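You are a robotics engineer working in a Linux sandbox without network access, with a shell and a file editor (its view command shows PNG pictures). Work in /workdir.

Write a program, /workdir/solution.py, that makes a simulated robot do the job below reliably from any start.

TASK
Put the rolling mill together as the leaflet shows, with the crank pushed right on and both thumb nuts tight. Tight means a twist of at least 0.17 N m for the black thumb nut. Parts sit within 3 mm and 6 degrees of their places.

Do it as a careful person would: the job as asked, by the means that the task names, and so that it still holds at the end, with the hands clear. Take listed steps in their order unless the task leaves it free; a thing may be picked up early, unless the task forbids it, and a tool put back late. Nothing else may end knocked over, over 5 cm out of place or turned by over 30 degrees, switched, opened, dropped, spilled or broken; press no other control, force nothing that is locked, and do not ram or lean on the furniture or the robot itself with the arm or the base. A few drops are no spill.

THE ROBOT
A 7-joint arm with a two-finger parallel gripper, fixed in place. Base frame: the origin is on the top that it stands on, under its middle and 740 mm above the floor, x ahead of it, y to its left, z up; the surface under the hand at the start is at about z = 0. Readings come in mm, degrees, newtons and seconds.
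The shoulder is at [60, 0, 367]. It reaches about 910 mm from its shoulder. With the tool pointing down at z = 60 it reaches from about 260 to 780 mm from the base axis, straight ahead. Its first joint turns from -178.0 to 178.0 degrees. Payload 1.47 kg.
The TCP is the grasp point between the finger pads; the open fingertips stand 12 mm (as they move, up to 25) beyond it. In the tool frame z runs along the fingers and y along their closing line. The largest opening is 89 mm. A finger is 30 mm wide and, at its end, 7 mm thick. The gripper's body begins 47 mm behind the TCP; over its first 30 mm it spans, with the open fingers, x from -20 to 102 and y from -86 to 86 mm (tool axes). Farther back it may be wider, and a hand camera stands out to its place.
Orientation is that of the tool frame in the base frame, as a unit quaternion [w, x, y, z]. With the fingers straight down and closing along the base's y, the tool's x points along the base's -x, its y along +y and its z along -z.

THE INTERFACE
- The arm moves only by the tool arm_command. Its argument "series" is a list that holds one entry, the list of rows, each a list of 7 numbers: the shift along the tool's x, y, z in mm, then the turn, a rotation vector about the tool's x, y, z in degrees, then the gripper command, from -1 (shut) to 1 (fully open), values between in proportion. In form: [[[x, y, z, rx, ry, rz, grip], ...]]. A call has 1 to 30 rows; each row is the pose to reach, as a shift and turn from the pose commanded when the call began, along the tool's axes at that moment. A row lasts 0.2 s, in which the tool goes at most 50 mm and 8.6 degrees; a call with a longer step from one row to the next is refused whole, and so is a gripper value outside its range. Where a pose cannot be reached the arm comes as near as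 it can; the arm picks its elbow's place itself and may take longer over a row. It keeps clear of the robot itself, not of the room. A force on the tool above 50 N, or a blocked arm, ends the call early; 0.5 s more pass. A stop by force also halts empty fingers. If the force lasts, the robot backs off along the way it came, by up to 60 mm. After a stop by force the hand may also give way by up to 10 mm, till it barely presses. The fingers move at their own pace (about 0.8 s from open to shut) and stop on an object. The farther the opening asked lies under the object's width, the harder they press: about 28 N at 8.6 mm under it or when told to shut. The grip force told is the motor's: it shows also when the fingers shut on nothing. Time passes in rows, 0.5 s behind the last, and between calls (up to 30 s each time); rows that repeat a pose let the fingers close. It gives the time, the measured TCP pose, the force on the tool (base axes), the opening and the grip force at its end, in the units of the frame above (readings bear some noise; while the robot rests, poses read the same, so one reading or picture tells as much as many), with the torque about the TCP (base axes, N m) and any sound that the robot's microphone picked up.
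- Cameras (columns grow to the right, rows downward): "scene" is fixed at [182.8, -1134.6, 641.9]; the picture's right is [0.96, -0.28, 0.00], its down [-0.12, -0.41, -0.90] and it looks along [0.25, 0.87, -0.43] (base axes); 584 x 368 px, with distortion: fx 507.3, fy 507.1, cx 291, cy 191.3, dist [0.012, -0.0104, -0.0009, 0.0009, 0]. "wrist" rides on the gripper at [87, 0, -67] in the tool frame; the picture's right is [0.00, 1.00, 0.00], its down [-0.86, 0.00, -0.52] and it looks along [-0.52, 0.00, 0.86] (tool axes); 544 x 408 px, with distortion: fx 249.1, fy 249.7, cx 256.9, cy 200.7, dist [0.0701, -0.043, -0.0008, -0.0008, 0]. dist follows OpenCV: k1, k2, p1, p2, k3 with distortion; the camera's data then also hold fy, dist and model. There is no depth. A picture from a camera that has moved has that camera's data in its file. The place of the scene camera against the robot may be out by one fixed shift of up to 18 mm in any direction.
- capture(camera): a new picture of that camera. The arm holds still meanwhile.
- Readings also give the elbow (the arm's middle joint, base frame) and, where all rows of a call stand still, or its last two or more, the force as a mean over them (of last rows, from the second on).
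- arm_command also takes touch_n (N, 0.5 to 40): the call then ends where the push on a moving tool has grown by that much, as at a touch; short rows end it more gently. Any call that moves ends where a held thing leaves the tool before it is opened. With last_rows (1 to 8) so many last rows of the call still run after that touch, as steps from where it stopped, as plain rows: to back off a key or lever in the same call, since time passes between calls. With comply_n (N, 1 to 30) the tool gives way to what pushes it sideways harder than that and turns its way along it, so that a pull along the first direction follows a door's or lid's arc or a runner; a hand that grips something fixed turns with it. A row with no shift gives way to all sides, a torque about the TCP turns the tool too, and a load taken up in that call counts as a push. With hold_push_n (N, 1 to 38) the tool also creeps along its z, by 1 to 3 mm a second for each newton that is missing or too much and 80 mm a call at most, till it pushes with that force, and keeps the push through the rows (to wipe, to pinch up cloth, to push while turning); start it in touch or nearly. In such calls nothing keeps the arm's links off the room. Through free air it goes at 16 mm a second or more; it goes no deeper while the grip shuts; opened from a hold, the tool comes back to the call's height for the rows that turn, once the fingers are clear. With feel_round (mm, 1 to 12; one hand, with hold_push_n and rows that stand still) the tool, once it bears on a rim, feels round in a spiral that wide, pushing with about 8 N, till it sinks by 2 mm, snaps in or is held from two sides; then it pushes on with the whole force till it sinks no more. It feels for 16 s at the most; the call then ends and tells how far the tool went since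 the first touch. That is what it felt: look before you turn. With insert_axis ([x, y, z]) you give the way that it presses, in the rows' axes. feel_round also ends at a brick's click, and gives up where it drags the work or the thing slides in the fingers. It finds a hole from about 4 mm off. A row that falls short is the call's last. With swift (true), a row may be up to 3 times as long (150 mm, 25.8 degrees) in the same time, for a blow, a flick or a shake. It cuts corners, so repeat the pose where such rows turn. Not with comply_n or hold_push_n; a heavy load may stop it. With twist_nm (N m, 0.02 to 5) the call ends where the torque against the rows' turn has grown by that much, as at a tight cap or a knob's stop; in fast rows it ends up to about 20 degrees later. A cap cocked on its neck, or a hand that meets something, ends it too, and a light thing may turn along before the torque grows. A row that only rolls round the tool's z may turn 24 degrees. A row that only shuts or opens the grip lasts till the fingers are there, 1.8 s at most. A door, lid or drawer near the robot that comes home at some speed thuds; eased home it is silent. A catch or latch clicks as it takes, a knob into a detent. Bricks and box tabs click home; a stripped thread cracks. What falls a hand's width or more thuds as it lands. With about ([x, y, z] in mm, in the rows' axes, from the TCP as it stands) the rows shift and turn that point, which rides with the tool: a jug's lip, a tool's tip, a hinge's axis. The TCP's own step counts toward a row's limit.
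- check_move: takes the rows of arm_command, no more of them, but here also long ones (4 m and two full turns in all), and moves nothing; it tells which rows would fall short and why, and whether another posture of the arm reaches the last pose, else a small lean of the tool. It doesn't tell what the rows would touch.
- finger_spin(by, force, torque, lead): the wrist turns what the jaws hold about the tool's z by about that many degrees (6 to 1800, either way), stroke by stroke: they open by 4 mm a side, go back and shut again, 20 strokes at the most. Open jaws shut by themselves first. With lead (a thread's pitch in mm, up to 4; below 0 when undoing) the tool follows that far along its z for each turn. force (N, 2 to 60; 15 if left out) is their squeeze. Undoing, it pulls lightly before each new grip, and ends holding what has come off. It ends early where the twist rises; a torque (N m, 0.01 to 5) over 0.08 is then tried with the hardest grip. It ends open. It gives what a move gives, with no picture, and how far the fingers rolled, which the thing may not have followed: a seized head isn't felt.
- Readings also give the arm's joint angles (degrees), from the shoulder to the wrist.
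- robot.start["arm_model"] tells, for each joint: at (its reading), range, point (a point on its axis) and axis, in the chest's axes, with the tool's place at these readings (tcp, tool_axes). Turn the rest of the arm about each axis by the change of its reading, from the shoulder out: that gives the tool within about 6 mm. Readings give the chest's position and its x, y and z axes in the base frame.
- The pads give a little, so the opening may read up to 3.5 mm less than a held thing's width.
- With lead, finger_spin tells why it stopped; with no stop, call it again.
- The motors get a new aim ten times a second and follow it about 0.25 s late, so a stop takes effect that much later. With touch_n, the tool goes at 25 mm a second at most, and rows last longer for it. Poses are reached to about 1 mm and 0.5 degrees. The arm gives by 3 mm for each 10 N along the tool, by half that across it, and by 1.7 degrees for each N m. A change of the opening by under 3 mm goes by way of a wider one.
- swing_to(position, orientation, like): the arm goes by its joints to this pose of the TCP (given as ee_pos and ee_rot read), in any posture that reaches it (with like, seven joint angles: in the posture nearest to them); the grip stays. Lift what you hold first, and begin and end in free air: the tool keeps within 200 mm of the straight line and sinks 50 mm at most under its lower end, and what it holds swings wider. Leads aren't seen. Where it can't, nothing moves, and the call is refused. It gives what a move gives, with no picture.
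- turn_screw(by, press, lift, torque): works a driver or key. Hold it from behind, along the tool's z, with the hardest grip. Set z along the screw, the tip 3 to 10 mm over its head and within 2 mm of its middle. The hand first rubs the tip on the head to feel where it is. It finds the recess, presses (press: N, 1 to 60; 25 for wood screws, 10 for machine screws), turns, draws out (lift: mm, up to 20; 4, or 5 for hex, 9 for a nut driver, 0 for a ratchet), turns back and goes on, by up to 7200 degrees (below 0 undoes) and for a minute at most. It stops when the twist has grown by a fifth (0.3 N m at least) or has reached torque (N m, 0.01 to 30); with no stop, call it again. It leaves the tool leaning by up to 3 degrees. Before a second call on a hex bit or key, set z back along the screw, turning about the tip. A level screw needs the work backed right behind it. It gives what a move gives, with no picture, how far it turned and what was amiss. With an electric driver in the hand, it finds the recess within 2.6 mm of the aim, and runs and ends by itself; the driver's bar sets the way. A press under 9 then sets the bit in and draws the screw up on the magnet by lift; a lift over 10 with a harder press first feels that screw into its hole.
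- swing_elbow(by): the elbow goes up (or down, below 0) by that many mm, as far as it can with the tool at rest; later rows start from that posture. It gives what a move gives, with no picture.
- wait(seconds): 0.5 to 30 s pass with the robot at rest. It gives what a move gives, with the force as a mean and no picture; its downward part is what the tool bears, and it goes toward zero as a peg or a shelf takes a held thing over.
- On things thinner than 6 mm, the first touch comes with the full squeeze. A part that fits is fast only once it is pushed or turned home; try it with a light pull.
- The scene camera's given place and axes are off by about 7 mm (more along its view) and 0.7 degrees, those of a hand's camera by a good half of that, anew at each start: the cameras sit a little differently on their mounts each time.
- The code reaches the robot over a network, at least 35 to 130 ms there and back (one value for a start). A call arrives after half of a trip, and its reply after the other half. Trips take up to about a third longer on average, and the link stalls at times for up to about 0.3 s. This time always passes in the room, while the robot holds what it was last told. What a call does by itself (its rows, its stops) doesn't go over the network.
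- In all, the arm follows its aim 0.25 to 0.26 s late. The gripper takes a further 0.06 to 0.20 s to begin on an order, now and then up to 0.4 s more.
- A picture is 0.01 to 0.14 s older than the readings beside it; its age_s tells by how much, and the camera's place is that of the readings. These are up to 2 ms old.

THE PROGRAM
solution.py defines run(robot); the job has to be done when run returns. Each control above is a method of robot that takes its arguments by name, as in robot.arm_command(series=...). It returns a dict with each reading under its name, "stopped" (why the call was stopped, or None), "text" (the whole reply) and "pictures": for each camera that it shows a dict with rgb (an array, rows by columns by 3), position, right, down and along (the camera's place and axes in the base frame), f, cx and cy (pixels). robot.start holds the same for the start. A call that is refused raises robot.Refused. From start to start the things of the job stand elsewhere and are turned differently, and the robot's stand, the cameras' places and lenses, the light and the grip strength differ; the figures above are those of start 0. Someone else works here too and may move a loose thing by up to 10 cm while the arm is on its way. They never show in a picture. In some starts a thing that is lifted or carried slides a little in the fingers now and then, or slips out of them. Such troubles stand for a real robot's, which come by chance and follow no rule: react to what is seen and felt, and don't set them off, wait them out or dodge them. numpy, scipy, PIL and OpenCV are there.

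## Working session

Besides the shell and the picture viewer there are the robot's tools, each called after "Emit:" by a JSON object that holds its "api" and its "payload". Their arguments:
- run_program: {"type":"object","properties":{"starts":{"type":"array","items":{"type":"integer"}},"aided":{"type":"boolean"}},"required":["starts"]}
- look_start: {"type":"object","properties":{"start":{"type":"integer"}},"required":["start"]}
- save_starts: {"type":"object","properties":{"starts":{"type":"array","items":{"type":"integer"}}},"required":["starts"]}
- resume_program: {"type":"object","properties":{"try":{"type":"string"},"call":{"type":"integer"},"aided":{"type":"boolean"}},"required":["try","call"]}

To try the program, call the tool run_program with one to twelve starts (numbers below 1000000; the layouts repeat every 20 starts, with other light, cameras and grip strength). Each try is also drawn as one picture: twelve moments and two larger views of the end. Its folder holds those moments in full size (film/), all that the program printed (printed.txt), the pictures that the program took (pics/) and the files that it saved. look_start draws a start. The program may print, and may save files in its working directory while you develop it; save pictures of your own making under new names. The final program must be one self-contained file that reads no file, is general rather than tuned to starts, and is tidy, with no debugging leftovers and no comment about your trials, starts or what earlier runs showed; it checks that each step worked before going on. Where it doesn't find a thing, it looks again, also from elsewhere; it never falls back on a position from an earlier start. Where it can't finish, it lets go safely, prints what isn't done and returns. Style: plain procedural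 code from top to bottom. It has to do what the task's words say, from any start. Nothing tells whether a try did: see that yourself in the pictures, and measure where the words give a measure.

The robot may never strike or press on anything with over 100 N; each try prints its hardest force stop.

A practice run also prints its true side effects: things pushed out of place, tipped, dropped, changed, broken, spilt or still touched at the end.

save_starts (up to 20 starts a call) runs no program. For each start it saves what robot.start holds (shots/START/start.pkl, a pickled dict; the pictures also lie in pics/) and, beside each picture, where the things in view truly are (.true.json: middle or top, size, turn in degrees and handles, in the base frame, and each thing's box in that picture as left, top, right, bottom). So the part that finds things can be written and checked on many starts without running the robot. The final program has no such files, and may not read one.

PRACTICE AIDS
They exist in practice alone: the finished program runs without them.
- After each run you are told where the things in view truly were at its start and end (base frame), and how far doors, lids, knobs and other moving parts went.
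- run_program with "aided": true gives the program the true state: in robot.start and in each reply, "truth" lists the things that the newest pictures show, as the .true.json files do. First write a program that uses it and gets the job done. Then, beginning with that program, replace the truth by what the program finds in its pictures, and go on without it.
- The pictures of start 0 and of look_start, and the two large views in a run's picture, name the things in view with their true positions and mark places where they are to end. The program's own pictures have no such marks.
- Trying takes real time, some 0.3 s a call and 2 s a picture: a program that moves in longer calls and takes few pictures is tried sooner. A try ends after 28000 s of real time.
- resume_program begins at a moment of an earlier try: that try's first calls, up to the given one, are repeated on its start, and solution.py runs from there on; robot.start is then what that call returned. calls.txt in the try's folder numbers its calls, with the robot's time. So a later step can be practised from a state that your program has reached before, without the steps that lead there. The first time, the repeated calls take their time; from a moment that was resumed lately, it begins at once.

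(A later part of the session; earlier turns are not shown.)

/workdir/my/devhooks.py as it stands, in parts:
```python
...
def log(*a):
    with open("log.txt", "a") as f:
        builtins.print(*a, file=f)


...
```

Emit:
{"api": "run_program", "payload": {"starts": [1,2,7,8]}}

```text
start 1: the program ran to its end; ended at 380 s after 231 calls; force stops 0; side effects: none; picture: runs/022_start1/film.png
truly, at the start (base frame, mm): rolling mill frame middle [414.0, 136.0, 74.0], turned -42.0 degrees; bronze bearing block middle [498.0, 1.0, 16.0], turned 22.0 degrees; bronze bearing block middle [335.0, -276.0, 19.0], turned 134.0 degrees; bronze bearing block middle [533.0, 164.0, 16.0], turned -22.0 degrees; bronze bearing block middle [472.0, 267.0, 16.0], turned 40.0 degrees; long shaft roller middle [254.0, 5.0, 28.0], turned 45.0 degrees; steel pressure block middle [652.0, 46.0, 6.0], turned 56.0 degrees; grooved roller middle [290.0, -51.0, 28.0], turned 45.0 degrees; steel pressure block middle [610.0, 138.0, 6.0], turned -179.0 degrees; yellow gear guard middle [369.0, -156.0, 62.0], turned -42.0 degrees; mill top plate middle [583.0, 289.0, 28.0], turned 119.0 degrees; brass adjusting gear middle [666.0, 226.0, 21.0], turned 44.0 degrees; brass adjusting gear middle [727.0, 286.0, 21.0], turned 44.0 degrees; red adjusting handle middle [782.0, 144.0, 26.0], turned -161.0 degrees; rolling mill crank middle [704.0, 475.0, 37.0], turned 168.0 degrees; black thumb nut middle [740.0, 203.0, 16.0], turned 73.0 degrees
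truly, at the end (base frame, mm): rolling mill frame middle [414.0, 136.0, 74.0], turned -42.0 degrees; bronze bearing block middle [395.0, 152.0, 66.0], turned 138.0 degrees; bronze bearing block middle [396.0, 152.0, 97.0], turned 138.0 degrees; bronze bearing block middle [516.0, 271.0, 12.0], turned -23.0 degrees; bronze bearing block middle [455.0, 98.0, 66.0], turned 138.0 degrees; long shaft roller middle [432.0, 119.0, 66.0], turned -42.0 degrees; steel pressure block middle [652.0, 46.0, 6.0], turned 56.0 degrees; grooved roller middle [290.0, -51.0, 28.0], turned 45.0 degrees; steel pressure block middle [610.0, 138.0, 6.0], turned -179.0 degrees; yellow gear guard middle [369.0, -156.0, 62.0], turned -42.0 degrees; mill top plate middle [584.0, 291.0, 28.0], turned 114.0 degrees; brass adjusting gear middle [666.0, 226.0, 21.0], turned 44.0 degrees; brass adjusting gear middle [727.0, 286.0, 21.0], turned 44.0 degrees; red adjusting handle middle [782.0, 144.0, 26.0], turned -161.0 degrees; rolling mill crank middle [704.0, 475.0, 37.0], turned 168.0 degrees; black thumb nut middle [740.0, 203.0, 16.0], turned 73.0 degrees
Not done: bearing, grooved roller, pressure block, pressure block, guard, plate, nut, nut, gear, gear, handle, crank (the bearing couldn't be fitted)

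start 2: the program ran to its end; ended at 512 s after 308 calls; force stops 0; side effects: none; picture: runs/022_start2/film.png
truly, at the start (base frame, mm): rolling mill frame middle [525.0, 56.0, 74.0], turned 48.0 degrees; bronze bearing block middle [586.0, -72.0, 16.0], turned -81.0 degrees; bronze bearing block middle [312.0, -230.0, 24.0], turned -97.0 degrees; bronze bearing block middle [398.0, -286.0, 24.0], turned -84.0 degrees; bronze bearing block middle [680.0, 73.0, 16.0], turned 156.0 degrees; long shaft roller middle [325.0, -66.0, 28.0], turned 45.0 degrees; steel pressure block middle [675.0, -7.0, 6.0], turned -172.0 degrees; grooved roller middle [361.0, -122.0, 28.0], turned 45.0 degrees; steel pressure block middle [220.0, -275.0, 6.0], turned 14.0 degrees; yellow gear guard middle [447.0, 125.0, 54.0], turned 129.0 degrees; mill top plate middle [639.0, 204.0, 28.0], turned -45.0 degrees; brass adjusting gear middle [729.0, 153.0, 21.0], turned 45.0 degrees; brass adjusting gear middle [790.0, 212.0, 21.0], turned 45.0 degrees; red adjusting handle middle [658.0, 365.0, 26.0], turned 129.0 degrees; rolling mill crank middle [844.0, 239.0, 37.0], turned 118.0 degrees; black thumb nut middle [764.0, 71.0, 16.0], turned -162.0 degrees
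truly, at the end (base frame, mm): rolling mill frame middle [525.0, 56.0, 74.0], turned 48.0 degrees; bronze bearing block middle [562.0, 96.0, 66.0], turned -132.0 degrees; bronze bearing block middle [561.0, 96.0, 97.0], turned 48.0 degrees; long shaft roller middle [540.0, 72.0, 66.0], turned 48.0 degrees; steel pressure block middle [561.0, 96.0, 118.0], turned -132.0 degrees; grooved roller middle [531.0, 63.0, 97.0], turned 48.0 degrees; steel pressure block middle [508.0, 36.0, 118.0], turned 48.0 degrees; yellow gear guard middle [493.0, 20.0, 66.0], turned 48.0 degrees; mill top plate middle [535.0, 67.0, 138.0], turned 48.0 degrees; brass adjusting gear middle [509.0, 38.0, 141.0], turned 18.0 degrees; brass adjusting gear middle [562.0, 97.0, 141.0], turned -41.0 degrees; red adjusting handle middle [535.0, 68.0, 162.0], turned -131.0 degrees; rolling mill crank middle [585.0, 124.0, 47.0], turned 48.0 degrees; black thumb nut middle [538.0, 10.0, 149.0], turned 169.0 degrees; black thumb nut middle [689.0, 180.0, 16.0], turned -9.0 degrees; rolling mill leaflet middle [356.0, 247.0, 133.0], turned 44.0 degrees

start 7: the program ran to its end; ended at 630 s after 368 calls; force stops 0; side effects: none; picture: runs/022_start7/film.png
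truly, at the start (base frame, mm): rolling mill frame middle [566.0, -20.0, 74.0], turned 121.0 degrees; bronze bearing block middle [493.0, -280.0, 24.0], turned -44.0 degrees; bronze bearing block middle [421.0, -430.0, 16.0], turned 81.0 degrees; bronze bearing block middle [356.0, -454.0, 16.0], turned -36.0 degrees; bronze bearing block middle [423.0, -79.0, 24.0], turned 45.0 degrees; long shaft roller middle [320.0, -113.0, 28.0], turned 45.0 degrees; steel pressure block middle [713.0, -86.0, 6.0], turned 84.0 degrees; grooved roller middle [356.0, -168.0, 28.0], turned 45.0 degrees; steel pressure block middle [457.0, -244.0, 14.0], turned -54.0 degrees; yellow gear guard middle [252.0, -313.0, 54.0], turned 179.0 degrees; mill top plate middle [667.0, 141.0, 28.0], turned -103.0 degrees; brass adjusting gear middle [751.0, 71.0, 21.0], turned 44.0 degrees; brass adjusting gear middle [812.0, 130.0, 21.0], turned 44.0 degrees; red adjusting handle middle [784.0, 312.0, 34.0], turned -86.0 degrees; rolling mill crank middle [854.0, 223.0, 37.0], turned -90.0 degrees; black thumb nut middle [670.0, -131.0, 8.0], turned 4.0 degrees
truly, at the end (base frame, mm): rolling mill frame middle [566.0, -20.0, 74.0], turned 121.0 degrees; bronze bearing block middle [538.0, 28.0, 66.0], turned -59.0 degrees; bronze bearing block middle [538.0, 28.0, 97.0], turned 121.0 degrees; long shaft roller middle [555.0, -1.0, 66.0], turned 121.0 degrees; steel pressure block middle [537.0, 28.0, 118.0], turned 121.0 degrees; grooved roller middle [562.0, -12.0, 97.0], turned 121.0 degrees; steel pressure block middle [579.0, -41.0, 118.0], turned -59.0 degrees; yellow gear guard middle [591.0, -60.0, 66.0], turned 121.0 degrees; mill top plate middle [387.0, -294.0, 20.0], turned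 150.0 degrees; brass adjusting gear middle [751.0, 71.0, 21.0], turned 44.0 degrees; brass adjusting gear middle [812.0, 130.0, 21.0], turned 44.0 degrees; red adjusting handle middle [784.0, 312.0, 34.0], turned -86.0 degrees; rolling mill crank middle [854.0, 223.0, 37.0], turned -90.0 degrees; black thumb nut middle [670.0, -131.0, 8.0], turned 4.0 degrees; black thumb nut middle [771.0, 1.0, 16.0], turned 12.0 degrees; roller board middle [385.0, -188.0, 15.0], turned 46.0 degrees
Not done: plate, nut, nut, gear, gear, handle, crank (the plate couldn't be fitted)

start 8: the program ran to its end; ended at 713 s after 414 calls; force stops 0; side effects: none; picture: runs/022_start8/film.png
truly, at the start (base frame, mm): rolling mill frame middle [408.0, 129.0, 74.0], turned -154.0 degrees; bronze bearing block middle [318.0, -208.0, 24.0], turned 144.0 degrees; bronze bearing block middle [355.0, -174.0, 24.0], turned -47.0 degrees; bronze bearing block middle [415.0, -220.0, 16.0], turned -124.0 degrees; bronze bearing block middle [249.0, -180.0, 24.0], turned 46.0 degrees; long shaft roller middle [219.0, -30.0, 28.0], turned 45.0 degrees; steel pressure block middle [466.0, -144.0, 11.0], turned -104.0 degrees; grooved roller middle [255.0, -86.0, 28.0], turned 45.0 degrees; steel pressure block middle [250.0, -253.0, 14.0], turned -127.0 degrees; yellow gear guard middle [591.0, 87.0, 54.0], turned -139.0 degrees; mill top plate middle [523.0, -33.0, 12.0], turned -91.0 degrees; brass adjusting gear middle [622.0, 182.0, 21.0], turned 45.0 degrees; brass adjusting gear middle [681.0, 243.0, 21.0], turned 45.0 degrees; red adjusting handle middle [801.0, 260.0, 34.0], turned -117.0 degrees; rolling mill crank middle [746.0, 353.0, 37.0], turned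 -17.0 degrees; black thumb nut middle [736.0, 94.0, 8.0], turned 169.0 degrees
truly, at the end (base frame, mm): rolling mill frame middle [408.0, 129.0, 74.0], turned -154.0 degrees; steel pressure block middle [430.0, 139.0, 118.0], turned -154.0 degrees; yellow gear guard middle [450.0, 150.0, 66.0], turned -154.0 degrees; mill top plate middle [395.0, 122.0, 138.0], turned 26.0 degrees; brass adjusting gear middle [431.0, 140.0, 141.0], turned 12.0 degrees; brass adjusting gear middle [360.0, 104.0, 141.0], turned 12.0 degrees; red adjusting handle middle [395.0, 123.0, 162.0], turned 26.0 degrees; rolling mill crank middle [774.0, 385.0, 11.0], turned -8.0 degrees; black thumb nut middle [376.0, 69.0, 149.0], turned -178.0 degrees; black thumb nut middle [413.0, 176.0, 149.0], turned 95.0 degrees; rolling mill leaflet middle [210.0, 333.0, 133.0], turned 60.0 degrees
Not done: crank (the crank couldn't be fitted)
```

```bash
cd /workdir && cut -c1-220 runs/022_start1/log.txt | head -120
```

```text
SWING [112.2 116.7] [  56.  -13.    6.  117.    2.   76. -118.] [ 63. -35.   0. 136.   0.  79.   0.]
  ELBOW 32 -> 6 [2.9 0.3] None
frame [424.7 126.5] -41.9 merit 0.77 easel 0.43 mount [3.5 2.4 3.8] [-0.32  0.65 -0.17] white [1.09 1.   0.93]
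tray 0 roller tray [0.17 0.52 0.12 0.64]
tray 0 gear tray [0.12 0.25 0.12 0.3 ]
tray 1 roller tray [0.19 0.45 0.15 0.43]
tray 1 gear tray [0.19 0.44 0.17 0.56]
found ease 0.43 roll 0.64 gear 0.56 nut 0.86 guar 0.82 nut 0.82 plat 0.78? bear 0.74 bear 0.74 bear 0.72 pres 0.71 long 0.68 cran 0.67 gear 0.66 groo 0.65 gear 0.58 pres 0.50? bear 0.40?
 bearing aside=False cost 1.4 lean 10 call 35 t=50
  confirm flat=True merit 0.73 moved 1.4 [1.4 0.5] tilt 0
  grasp off [-0.6 -0.7 -0.4] gap 23.9 of 24 force [ 0.08 -0.11  0.08]
  closed 0.54 [-0.4  0.1  0. ] 0.0
!! bearing: it slipped in the fingers or out of them
  hunt bearing [396. 153.  25.] [(0.72, [515.0, 272.0, 11.0], 90)]
  ELBOW 41 -> -2 [1.  0.2] None
  examine bearing [515. 272.  11.] [(0.64, [515.0, 272.0, 13.0], 91), (0.3, [463.0, 280.0, 20.0], 88)]
!! bearing: no way to grasp it
  examine bearing [515. 272.  13.] [(0.53, [515.0, 272.0, 13.0], 90), (0.28, [469.0, 282.0, 20.0], 95), (0.25, [516.0, 273.0, 29.0], 87)]
!! bearing: no way to grasp it
  examine bearing [515. 272.  13.] [(0.43, [515.0, 272.0, 12.0], 90), (0.26, [501.0, 277.0, 16.0], 22)]
!! bearing: no way to grasp it
  examine bearing [515. 272.  12.] [(0.36, [515.0, 272.0, 12.0], 90)]
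!! bearing: no way to grasp it
  examine bearing [515. 272.  12.] [(0.32, [467.0, 273.0, 30.0], 86)]
 bearing aside=False cost 0.5 lean 0 call 74 t=151
  confirm flat=True merit 0.76 moved 0.5 [0.5 0.6] tilt 0
  grasp off [-0.6 -0.2  0.6] gap 24.0 of 24 force [ 0.15  0.09 -0.1 ]
  closed 0.64 [ 0.6 -0.  -0. ] 0.1
  grip 0.71 [-0.3  0.  -0. ] 0.0 0.70 [ 0.1  0.1 -0.4] -0.4 
  frame merit 0.76 moved [0.3 0.1] 0.2
   firm [0.2 0.2] 0.1
  insert off [-0.1 -1.1 -0.2] True force [-0.5  0.8  2.2] gap 24.0
  after merit 0.84
  sits [ 0.1 -0.1  1.2] 0.9
  sits [-0. -0.  0.] 0.0
 bearing aside=False cost 0.6 lean 1 call 89 t=180
  confirm flat=True merit 0.40 moved 4.2 [ 4.2 16.9] tilt 0
  grasp off [-0.5  0.8 -0.7] gap 23.9 of 24 force [ 0.13 -0.02  0.12]
  closed 0.38 [-1.2 -0.2  0. ] 0.1
  grip 0.38 [-1.   0.2 -0. ] -0.0 0.49 [-4.9  0.2  2.4] -6.8 SLID
!! bearing: it slid in the fingers
  grip 0.49 [0. 0. 0.] 0.0 0.56 [ 1.8 -0.  -3.5] -0.3 SLID
!! bearing: it slid in the fingers
  grip 0.58 [-0. -0.  0.] 0.0 0.58 [ 0.2 -0.  -0.2] -0.1 
  frame merit 0.68 moved [-0.4 -0.2] -0.4
   firm [-0.2 -0. ] -0.1
  insert off [-0.5 -0.1 60.6] True force [-0.1 -1.2 -4.2] gap 23.9
  feel: stopped in row 2: it sank and bears again, or is held from two sides; the commanded pose is now the measured one [-0.3  1.8 -0.3] [-1.1 -1.3  2.4] 0
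  after merit 0.91
  sits [-0.3  0.1 -0.2] 0.3
  sits [ 0. -0.  0.] 0.0
 long roller aside=False cost 0.6 lean 20 call 109 t=210
  confirm flat=True merit 0.63 moved 0.3 [0.3 0.5] tilt 0
  grasp off [-0.7  0.1  2. ] gap 29.2 of 30 force [-0.86  1.34  1.02]
  closed 0.44 [-0.4 -0.1 -0. ] 0.2
  grip 0.53 [-0.1 -0.   0. ] -0.3 0.59 [ 0.2  0.2 -1.2] 1.9 
  frame merit 0.77 moved [0.3 0. ] 0.0
   firm [0.3 0. ] 0.0
  insert off [ 1.1 -0.3 -0.2] True force [-1.2  0.8  0.5] gap 29.2
  after merit 0.71
  sits [ 0.6 -0.1  0.1] 0.8
  sits [0. 0. 0.] 0.0
  examine bearing [ 329. -277.   24.] [(0.62, [335.0, -277.0, 19.0], 20)]
 bearing aside=False cost 1.1 lean 20 call 127 t=238
  confirm flat=False merit 0.05 moved 1.8 [0.6 1.5] tilt 22
!! bearing: it doesn't lie as it seemed to
  examine bearing [ 335. -277.   19.] [(0.73, [272.0, -336.0, 16.0], 2)]
  examine bearing [ 272. -336.   16.] [(0.81, [271.0, -337.0, 15.0], 1)]
 bearing aside=False cost 0.6 lean 1 call 138 t=250
  confirm flat=True merit 0.77 moved 0.9 [0.9 0.9] tilt 0
  grasp off [-0.5  0.1  0.2] gap 24.0 of 24 force [0.07 0.01 0.02]
  closed 0.68 [-0.4  0.  -0. ] 0.1
  grip 0.74 [-0.3  0.  -0. ] 0.1 0.74 [ 0.2  0.  -0.4] -1.1 
  frame merit 0.73 moved [0.  0.1] 0.2
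   firm [-0.   0.1] 0.1
  insert off [ 0.8 -0.2 -0.3] True force [-0.8 -1.2  1. ] gap 24.0
  after merit 0.72
  sits [ 0.5 -0.5 -0.5] 1.1
  sits [0. 0. 0.] 0.0
  examine bearing [510. 257.  15.] []
SWING [7.2 0.2] [-59.   6.  29. 156.  -9.  19.  95.] [-28.   6.   0. 157.  -0.  17.  89.]
  examine bearing [ 357. -150.   16.] [(0.34, [358.0, -156.0, 16.0], 64)]
  examine bearing [510. 255.  18.] []
  examine bearing [ 364. -151.   22.] []
!! Not done: bearing, grooved roller, pressure block, pressure block, guard, plate, nut, nut, gear, gear, handle, crank (the bearing couldn't be fitted)
```

```bash
cd /workdir && cat > my/brief.sh <<'EOF'
#!/bin/bash
# short view of a log: drop the routine lines
for d in "$@"; do echo "== $d"; grep -vE "^   firm|^tray|^  sits \[ ?-?0\. +-?0\. +-?0\. *\] 0\.0" $d/log.txt | awk '
/^  confirm/ {split($0,a," "); if (a[4]>0.5 && a[6]<2.5) next}
/^  grasp off/ {next}
/^  closed/ {if ($2>0.4) next}
/^  grip/ {if ($0 !~ /SLID/ && $2>0.4) next}
/^  (frame|plate) merit/ {if ($3>0.5) next}
/^  after merit/ {if ($3>0.5) next}
{print}' | sed 's/; the commanded pose is now the measured one//; s/stopped in row [0-9]*: //' | cut -c1-190; done
EOF
chmod +x my/brief.sh; my/brief.sh runs/022_start2 runs/022_start7
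```

```text
== runs/022_start2
SWING [ 94.2 124.4] [  47.  -17.    7.  120.    2.   76. -126.] [ 56. -35.  -0. 136.  -0.  79.  -0.]
frame [534.3  66.3] 48.2 merit 0.78 easel 0.76 mount [ 1.9 -0.1 -2.2] [-0.24 -0.28 -0.19] white [1.08 1.   0.94]
found ease 0.76 roll 0.63 gear 0.56 nut 0.91 nut 0.85 guar 0.84 pres 0.80 plat 0.76? cran 0.76 bear 0.76 bear 0.76 bear 0.75 bear 0.74 gear 0.71 long 0.68 groo 0.67 hand 0.59 gear 0.52
 bearing aside=False cost 0.5 lean 0 call 34 t=51
  insert off [ 0.6  0.  -0.3] True force [-1.9  1.2  0.8] gap 23.8
  sits [-0.1  0.  -0.4] 1.5
 bearing aside=False cost 0.5 lean 1 call 48 t=96
  insert off [ 0.2 -0.  -0.1] True force [-1.1 -0.1  0.5] gap 24.1
  sits [-0.2  0.1 -0.9] 1.1
 long roller aside=False cost 0.0 lean 3 call 62 t=121
  insert off [ 0.1 -0.4 -0.2] True force [-0.1 -1.1  1.1] gap 29.6
  sits [-0.3 -0.3 -0.3] 0.8
 bearing aside=False cost 0.5 lean 0 call 76 t=143
  insert off [-0.5 -0.3 -0.3] True force [-0.6  1.2  2.2] gap 24.0
  sits [ 0.1  0.1 -0.4] 1.4
 bearing aside=False cost 0.5 lean 1 call 90 t=165
  insert off [0.3 0.3 0.3] True force [0.2 0.3 1.5] gap 24.0
  sits [0.5 0.2 0.5] 1.3
 grooved roller aside=False cost 0.0 lean 1 call 104 t=189
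  insert off [ 0.1  0.2 -0.1] True force [-0.9  0.1  1.2] gap 29.0
  sits [0.8 0.2 0.4] 0.7
 pressure block aside=False cost 4.1 lean 1 call 118 t=211
  insert off [-0.8 -0.7  0.2] True force [-1.4  0.7  1.1] gap 24.2
  sits [-0.5 -0.1 -0.8] 0.6
  examine pressure block [678.  -7.   3.] [(0.81, [675.0, -8.0, 6.0], 2)]
 pressure block aside=False cost 2.8 lean 2 call 150 t=259
  insert off [ 0.3 -0.6  0.2] True force [ 0.8 -0.4  0.9] gap 24.1
  sits [-0.  -0.2  0. ] 0.7
 guard aside=False cost 0.9 lean 0 call 164 t=278
  insert off [ 0.2 -0.3 -0.3] True force [-0.1  0.1  0.2] gap 44.0
  sits [-0.   0.1 -2. ] 0.2
  examine plate [638. 204.  28.] [(0.79, [638.0, 204.0, 27.0], 0)]
 plate aside=False cost 0.6 lean 0 call 183 t=309
  insert off [ 0.5  0.1 -0.9] True force [-0.  -0.4  1.8] gap 36.0
  sits [ 0.5  0.1 -1. ] 0.4
 nut aside=False cost 4.7 lean 31 call 198 t=333
  grip 0.70 [-0.3 -0.   0. ] 0.0 0.81 [-5.1 -0.4  2.6] -10.9 SLID
!! nut: it slid in the fingers
  insert off [ 0.5 -0.1  1.4] True force [0.1 1.6 2. ] gap 23.3
  after merit 0.36
  sits [-0.3 -0.2 -1.3] 0.6
 nut aside=False cost 1.1 lean 9 call 214 t=355
!! nut: the fingers met something
  examine nut [763.  71.  16.] [(0.87, [765.0, 101.0, 15.0], 1), (0.27, [748.0, 132.0, 2.0], 52), (0.27, [718.0, 123.0, 17.0], 58)]
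 nut aside=False cost 1.6 lean 11 call 223 t=371
  insert off [-0.5 -0.1 -0.3] True force [-1.3  0.   0. ] gap 24.6
  sits [-0.4 -0.3  0.5] 0.6
 gear aside=False cost 2.1 lean 0 call 237 t=393
  insert off [ 0.7 -0.2 -0.3] True force [-1.4  0.4  2.3] gap 46.6
  sits [ 0.8 -0.  -0.4] 0.2
 gear aside=False cost 5.2 lean 10 call 251 t=416
  insert off [-0.6 -0.9  0.5] True force [0.6 1.6 1.5] gap 46.5
  sits [-0.1 -1.  -0.2] 0.4
 handle aside=False cost 0.7 lean 0 call 265 t=440
  insert off [ 0.6 -0.2  0.1] True force [ 0.1 -1.4  1.5] gap 14.8
  sits [ 0.2  0.1 -0.7] 0.4
 crank aside=True cost 3.9 lean 36 call 279 t=461
  put down short 0.5 True force [ 0.6 -0.5  0.6]
 crank aside=False cost 1.6 lean 20 call 292 t=487
  insert off [-2.1 -0.3 -0. ] True force [1.7 0.8 1.1] gap 22.1
  sits [-1.8 -0.3 -0.7] 2.6
== runs/022_start7
SWING [104.3 168.6] [-101.  -50.   60.  115.   42.   94.  131.] [-11. -35.   0. 136.   0.  79.  -0.]
frame [558.8  -7.7] 120.7 merit 0.72 easel 0.75 mount [-0.5  1.1 -8.3] [-0.06  0.06  0.01] white [1.02 1.   0.98]
found ease 0.75 roll 0.61 gear 0.61 nut 0.85 guar 0.84 nut 0.82 plat 0.80? pres 0.79 bear 0.77 bear 0.77 cran 0.75? bear 0.68 gear 0.68 gear 0.64 bear 0.64 long 0.64 groo 0.64 pres 0.59? han
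 bearing aside=False cost 0.5 lean 1 call 34 t=50
  insert off [-0.5  0.4  0. ] True force [0.2 1.6 2.1] gap 24.1
  sits [-0.8 -0.1  1. ] 0.5
 bearing aside=False cost 0.6 lean 0 call 48 t=97
  insert off [ 0.2  0.3 -0.3] True force [-0.6 -0.   2.4] gap 24.1
  sits [-0.9  0.1  0.8] 1.9
 long roller aside=False cost 0.3 lean 4 call 62 t=122
  insert off [-0.5  0.1  0.2] True force [-0.6  0.2  2.1] gap 29.8
  sits [-0.3  0.  -1.5] 0.7
 bearing aside=False cost 0.5 lean 1 call 77 t=151
  insert off [-0.5 -0.7  0.2] True force [0.9 0.5 1.7] gap 23.8
  sits [-0.   0.1  0.8] 1.0
 bearing aside=False cost 0.5 lean 0 call 92 t=177
  insert off [-0.9 -0.9 -0. ] True force [0.4 1.2 1.7] gap 24.3
  sits [-0.7  0.1 -0.8] 1.0
 grooved roller aside=False cost 0.2 lean 2 call 106 t=202
  insert off [-0.5 -0.7  0.1] True force [ 0.  -1.5  1.5] gap 29.3
  sits [-0.2 -0.8 -0.4] 0.2
 pressure block aside=False cost 3.7 lean 2 call 121 t=226
  insert off [-0.3 -0.3  0. ] True force [0.3 1.  0.7] gap 24.0
  sits [-0.2  0.2 -0.3] 0.3
  examine pressure block [ 269. -158.   19.] [(0.27, [327.0, -184.0, 25.0], 83)]
  ELBOW 40 -> 0 [0.8 0.1] None
  ELBOW 33 -> 21 [1.8 0.1] None
  hunt pressure block [ 269. -158.   25.] [(0.27, [327.0, -191.0, 14.0], 90)]
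  examine pressure block [ 327. -191.   14.] [(0.34, [382.0, -131.0, 12.0], 88)]
  ELBOW 117 -> 80 [1.2 0.3] None
  ELBOW 86 -> 23 [0.9 0.1] None
  ELBOW 64 -> 3 [0.7 0.1] None
  examine pressure block [564. -70.  91.] [(0.54, [694.0, -92.0, 23.0], 81), (0.26, [583.0, -103.0, 16.0], 101)]
  ELBOW 30 -> 5 [1.4 0.1] None
  examine pressure block [694. -92.  23.] [(0.8, [713.0, -86.0, 6.0], 4)]
 pressure block aside=False cost 3.6 lean 4 call 181 t=324
  insert off [ 0.4 -1.   0.1] True force [1.7 0.5 0.9] gap 23.9
  sits [0.5 0.1 0.4] 0.5
 guard aside=False cost 0.7 lean 0 call 195 t=346
  ELBOW 41 -> 4 [2.  0.4] None
  grip 0.84 [ 0.2 -0.1 -0. ] -0.0 0.97 [-0.7 -0.   1.3] 0.5 SLID
  insert off [-1.3 -0.5  5.5] True force [-0.6  0.1  0.5] gap 44.1
  feel: None [0.6 0.1 4.6] [-0.2  1.   8. ] 0
  feel: it sank and bears again, or is held from two sides [ 1.8 -1.1 -2.6] [-0.7  0.8  8. ] 0
  sits [ 1.5 -0.9  0.5] 0.7
  examine plate [667. 140.  28.] [(0.81, [667.0, 141.0, 14.0], 180)]
 plate aside=True cost 20.4 lean 0 call 218 t=401
  ELBOW 36 -> 0 [1.3 0.2] None
  ELBOW 39 -> 16 [1.8 0.2] None
  put down short -1.7 True force [ 0.6  0.  -4.9]
 plate aside=True cost 17.6 lean 15 call 233 t=430
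  ELBOW 43 -> 24 [0.7 0. ] None
  confirm flat=True merit 0.37 moved 2.7 [2.7 3. ] tilt 165
!! plate: the grasp missed
  ELBOW 44 -> 5 [1.3 0.1] None
  ELBOW 33 -> 17 [1.1 0.3] None
  examine plate [ 459. -227.   20.] [(0.76, [458.0, -230.0, 6.0], 180)]
!! plate: no way to grasp it
  examine plate [ 458. -230.    6.] [(0.66, [458.0, -230.0, 7.0], 180)]
 plate aside=True cost 21.0 lean 0 call 251 t=460
  ELBOW 123 -> 13 [0.7 0.3] None
  put down short -0.1 True force [-0.1  0.2 -4.1]
 plate aside=True cost 17.5 lean 15 call 265 t=485
  ELBOW 41 -> 11 [0.9 0.2] None
  confirm flat=True merit 0.39 moved 3.1 [3.1 3.5] tilt 165
!! plate: the grasp missed
  examine plate [ 389. -297.   20.] [(0.88, [387.0, -295.0, 6.0], 180)]
!! plate: no way to grasp it
  ELBOW 56 -> 28 [1.  0.2] None
  examine plate [ 387. -295.    6.] [(0.67, [387.0, -294.0, 6.0], 180)]
!! plate: no way to grasp it
  examine plate [ 387. -294.    6.] [(0.56, [387.0, -295.0, 6.0], 180)]
!! plate: no way to grasp it
  ELBOW 55 -> 21 [0.5 0.2] None
  examine plate [ 387. -295.    6.] [(0.47, [387.0, -295.0, 6.0], 180)]
!! plate: no way to grasp it
  examine plate [ 387. -295.    6.] [(0.38, [387.0, -294.0, 6.0], 180)]
!! plate: no way to grasp it
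  ELBOW 50 -> 17 [0.5 0.1] None
  examine plate [ 387. -294.    6.] [(0.26, [387.0, -294.0, 6.0], 180)]
  ELBOW 60 -> 4 [1.1 0.3] None
  ELBOW 31 -> 9 [1.9 0.3] None
  ELBOW 34 -> -0 [1.4 0.2] None
  examine plate [ 387. -294.    5.] []
!! Not done: plate, nut, nut, gear, gear, handle, crank (the plate couldn't be fitted)
```

```bash
cd /workdir && my/brief.sh runs/022_start8
```

```text
== runs/022_start8
SWING [105.  174.4] [  75.  -40.  -60.  116.  -34.   88. -156.] [ -6. -35.  -0. 136.  -0.  79.   0.]
frame [394.4 123.4] -154.3 merit 0.78 easel 0.36 mount [-2.7  4.5  2.7] [-0.15 -0.48  0.28] white [1.04 1.   0.95]
found ease 0.36 roll 0.66 gear 0.68 nut 0.87 plat 0.86 nut 0.85 bear 0.82 guar 0.80 bear 0.79 pres 0.77 pres 0.76? bear 0.74 gear 0.72 bear 0.72 long 0.70 gear 0.70 hand 0.64 cran 0.63 groo 
 bearing aside=False cost 0.6 lean 0 call 34 t=51
  ELBOW 65 -> 3 [2.6 0.3] None
  insert off [-0.  -0.  -0.1] True force [-0.2  0.1  2.8] gap 23.8
  sits [-0.1  0.   0.1] 0.9
 bearing aside=False cost 0.7 lean 1 call 49 t=99
  ELBOW 56 -> 2 [2.4 0.1] None
  grip 0.54 [-0.1  0.  -0. ] 0.1 0.75 [ 0.4 -0.   3. ] -1.2 SLID
!! bearing: it slid in the fingers
  insert off [-0.7  0.1  0.9] True force [2.8 0.8 2.8] gap 24.3
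  sits [-0.7  0.2 -0.1] 0.8
 long roller aside=False cost 1.9 lean 27 call 66 t=124
  insert off [ 0.7 -0.3  4.1] True force [ 0.5 -0.3  1.4] gap 29.3
  feel: None [-0.4 -0.1  4.2] [-0.1  0.1  7.9] 0
  feel: it sank and bears again, or is held from two sides [-0.1 -0.7  4.1] [ 0.7 -1.2  7.8] 0
  feel: None [ 0.6 -0.   3.9] [-0.3 -0.1  7.8] 0
  sits [ 0.8  0.1 -1.2] 1.2
 bearing aside=False cost 0.6 lean 1 call 87 t=193
  insert off [ 0.1  0.4 -0.2] True force [-0.  -1.   2.2] gap 24.0
  sits [0.  0.1 0.3] 1.0
 bearing aside=False cost 0.6 lean 1 call 101 t=217
  insert off [ 0.5  0.2 -0.1] True force [ 1.4 -0.1  2.1] gap 24.0
  sits [-0.7  0.   0.2] 2.3
 grooved roller aside=False cost 0.3 lean 11 call 115 t=239
  insert off [ 0.5 -0.5  0.1] True force [-0.4  0.1  1. ] gap 30.0
  sits [-0.3  0.6 -0.3] 0.4
 pressure block aside=False cost 3.3 lean 1 call 130 t=263
  insert off [-0.8  0.2  0.1] True force [ 0.1 -0.6  1. ] gap 23.9
  sits [0.2 0.1 0.9] 0.9
  examine pressure block [ 467. -143.   11.] [(0.6, [466.0, -143.0, 11.0], 14)]
 pressure block aside=False cost 3.1 lean 14 call 148 t=293
  insert off [-0.4  0.  -0. ] True force [-0.8 -0.3  1.2] gap 24.1
  sits [-0.4  0.1  0. ] 0.9
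 guard aside=False cost 0.7 lean 0 call 162 t=312
  insert off [-0.7  0.2  6.7] True force [-1.4 -0.6  0.2] gap 44.1
  feel: it sank and bears again, or is held from two sides [ 0.6 -0.2 -0.8] [-0.5  0.2  7.1] 0
  sits [ 1.3 -0.9  0.6] 0.4
 plate aside=False cost 2.5 lean 0 call 178 t=341
  insert off [-0.   0.6 -0. ] True force [-0.2  0.7  0.3] gap 35.9
  sits [-0.1  0.6 -0.6] 0.4
 nut aside=False cost 0.6 lean 1 call 192 t=365
  insert off [0.5 0.1 0.3] True force [ 0.2 -0.5  0.3] gap 24.3
  sits [ 0.2  0.1 -0. ] 0.8
 nut aside=False cost 3.3 lean 19 call 206 t=384
  insert off [-0.5 -0.1  0.2] True force [ 0.9 -1.2 -0.4] gap 23.1
  sits [-0.   0.3 -2.2] 0.5
 gear aside=False cost 2.1 lean 0 call 220 t=405
  insert off [-0.4 -0.  -0. ] True force [ 1.1 -0.5  0.5] gap 46.3
  sits [-0.3 -0.3  0.1] 0.5
 gear aside=False cost 2.1 lean 0 call 234 t=427
  insert off [-0.3  0.8  0.1] True force [0.5 1.5 1.9] gap 46.0
  sits [-0.2  0.6 -0.4] 0.2
 handle aside=False cost 3.6 lean 30 call 248 t=449
  insert off [ 0.  -0.4 -0.2] True force [0.7 0.3 1.4] gap 14.8
  sits [-0.2 -0.1 -0. ] 0.5
 crank aside=True cost 1.1 lean 20 call 262 t=472
!! crank: it slipped in the fingers or out of them
  hunt crank [731. 352.  25.] [(0.67, [774.0, 386.0, 11.0], 91), (0.5, [750.0, 391.0, 15.0], 90)]
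  examine crank [774. 386.  11.] [(0.72, [773.0, 386.0, 12.0], 93), (0.52, [749.0, 391.0, 15.0], 95)]
!! crank: no way to grasp it
  examine crank [773. 386.  12.] [(0.6, [773.0, 386.0, 12.0], 93), (0.49, [749.0, 391.0, 16.0], 95)]
!! crank: no way to grasp it
  examine crank [773. 386.  12.] [(0.51, [774.0, 386.0, 11.0], 93), (0.47, [749.0, 391.0, 15.0], 95)]
!! crank: no way to grasp it
  examine crank [774. 386.  11.] [(0.52, [749.0, 391.0, 16.0], 94), (0.43, [773.0, 386.0, 12.0], 93)]
 crank aside=True cost 18.0 lean 43 call 296 t=549
  confirm flat=False merit 0.40 moved 0.7 [0.3 3.6] tilt 92
!! crank: the grasp missed
  examine crank [750. 391.  15.] [(0.32, [751.0, 389.0, 13.0], 84)]
  ELBOW 34 -> 4 [1.2 0.2] None
  ELBOW 50 -> 4 [1.3 0.4] None
  ELBOW 55 -> 6 [2.  0.2] None
  hunt crank [750. 391.  25.] [(0.38, [774.0, 386.0, 12.0], 93), (0.27, [748.0, 391.0, 18.0], 96)]
  ELBOW 105 -> 5 [1.2 0.2] None
  examine crank [774. 386.  12.] [(0.32, [774.0, 386.0, 10.0], 94)]
  ELBOW 58 -> 3 [2.4 0.2] None
  ELBOW 32 -> 4 [0.9 0.1] None
  ELBOW 52 -> 29 [2.7 0.4] None
SWING [116.4  18.3] [ 175.   36. -125.  135.   31.   70.   63.] [ 78. -19.  -0. 137.  -0.  62.  90.]
  examine crank [627. 371.  24.] []
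SWING [58.5 52. ] [ 98. -48.  15. 164.  11.  70.  33.] [122. -25.  -0. 159.  -0.  62.   0.]
!! crank: the arm can't get there: it found no way there; nothing moved
SWING [31.2 25.7] [ 96. -41.  10. 165.  14.  65.  30.] [111. -28.   0. 161.   6.  62.  16.]
!! crank: the arm can't get there: it found no way there; nothing moved
SWING [17.1 12.4] [ 98. -34.  10. 162.  12.  64.  20.] [111. -28.   0. 161.   6.  62.  16.]
!! crank: the arm can't get there: it found no way there; nothing moved
SWING [15.8 11.4] [ 99. -34.  10. 163.  12.  64.  19.] [111. -28.   0. 161.   6.  62.  16.]
!! crank: the arm can't get there: it found no way there; nothing moved
SWING [15.8 11.5] [ 99. -34.  10. 163.  12.  64.  19.] [111. -28.   0. 161.   6.  62.  16.]
!! crank: the arm can't get there: it found no way there; nothing moved
SWING [15.8 11.5] [ 99. -34.  10. 163.  12.  64.  19.] [111. -28.   0. 161.   6.  62.  16.]
!! crank: the arm can't get there: it found no way there; nothing moved
SWING [15.8 11.5] [ 99. -34.  10. 163.  12.  64.  19.] [111. -28.   0. 161.   6.  62.  16.]
!! crank: the arm can't get there: it found no way there; nothing moved
SWING [15.8 11.5] [ 99. -34.  10. 163.  12.  64.  19.] [111. -28.   0. 161.   6.  62.  16.]
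!! crank: the arm can't get there: it found no way there; nothing moved
SWING [15.8 11.5] [ 99. -34.  10. 163.  12.  64.  19.] [111. -28.   0. 161.   6.  62.  16.]
!! crank: the arm can't get there: it found no way there; nothing moved
SWING [14.8 10.9] [ 99. -33.  10. 162.  12.  64.  19.] [111. -28.   0. 161.   6.  62.  16.]
!! crank: the arm can't get there: it found no way there; nothing moved
SWING [14.9 10.9] [ 99. -33.  10. 162.  12.  64.  19.] [111. -28.   0. 161.   6.  62.  16.]
!! crank: the arm can't get there: it found no way there; nothing moved
SWING [14.9 10.9] [ 99. -33.  10. 162.  12.  64.  19.] [111. -28.   0. 161.   6.  62.  16.]
!! crank: the arm can't get there: it found no way there; nothing moved
SWING [14.9 10.9] [ 99. -33.  10. 162.  12.  64.  19.] [111. -28.   0. 161.   6.  62.  16.]
!! crank: the arm can't get there: it found no way there; nothing moved
SWING [14.9 10.9] [ 99. -33.  10. 162.  12.  64.  19.] [111. -28.   0. 161.   6.  62.  16.]
!! crank: the arm can't get there: it found no way there; nothing moved
SWING [14.9 10.9] [ 99. -33.  10. 162.  12.  64.  19.] [111. -28.   0. 161.   6.  62.  16.]
!! crank: the arm can't get there: it found no way there; nothing moved
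!! Not done: crank (the crank couldn't be fitted)
SWING [20.8  5.5] [100. -16.  10. 127.   2.  68.   1.] [114. -15.  -0. 127.  -0.  68.   0.]
```

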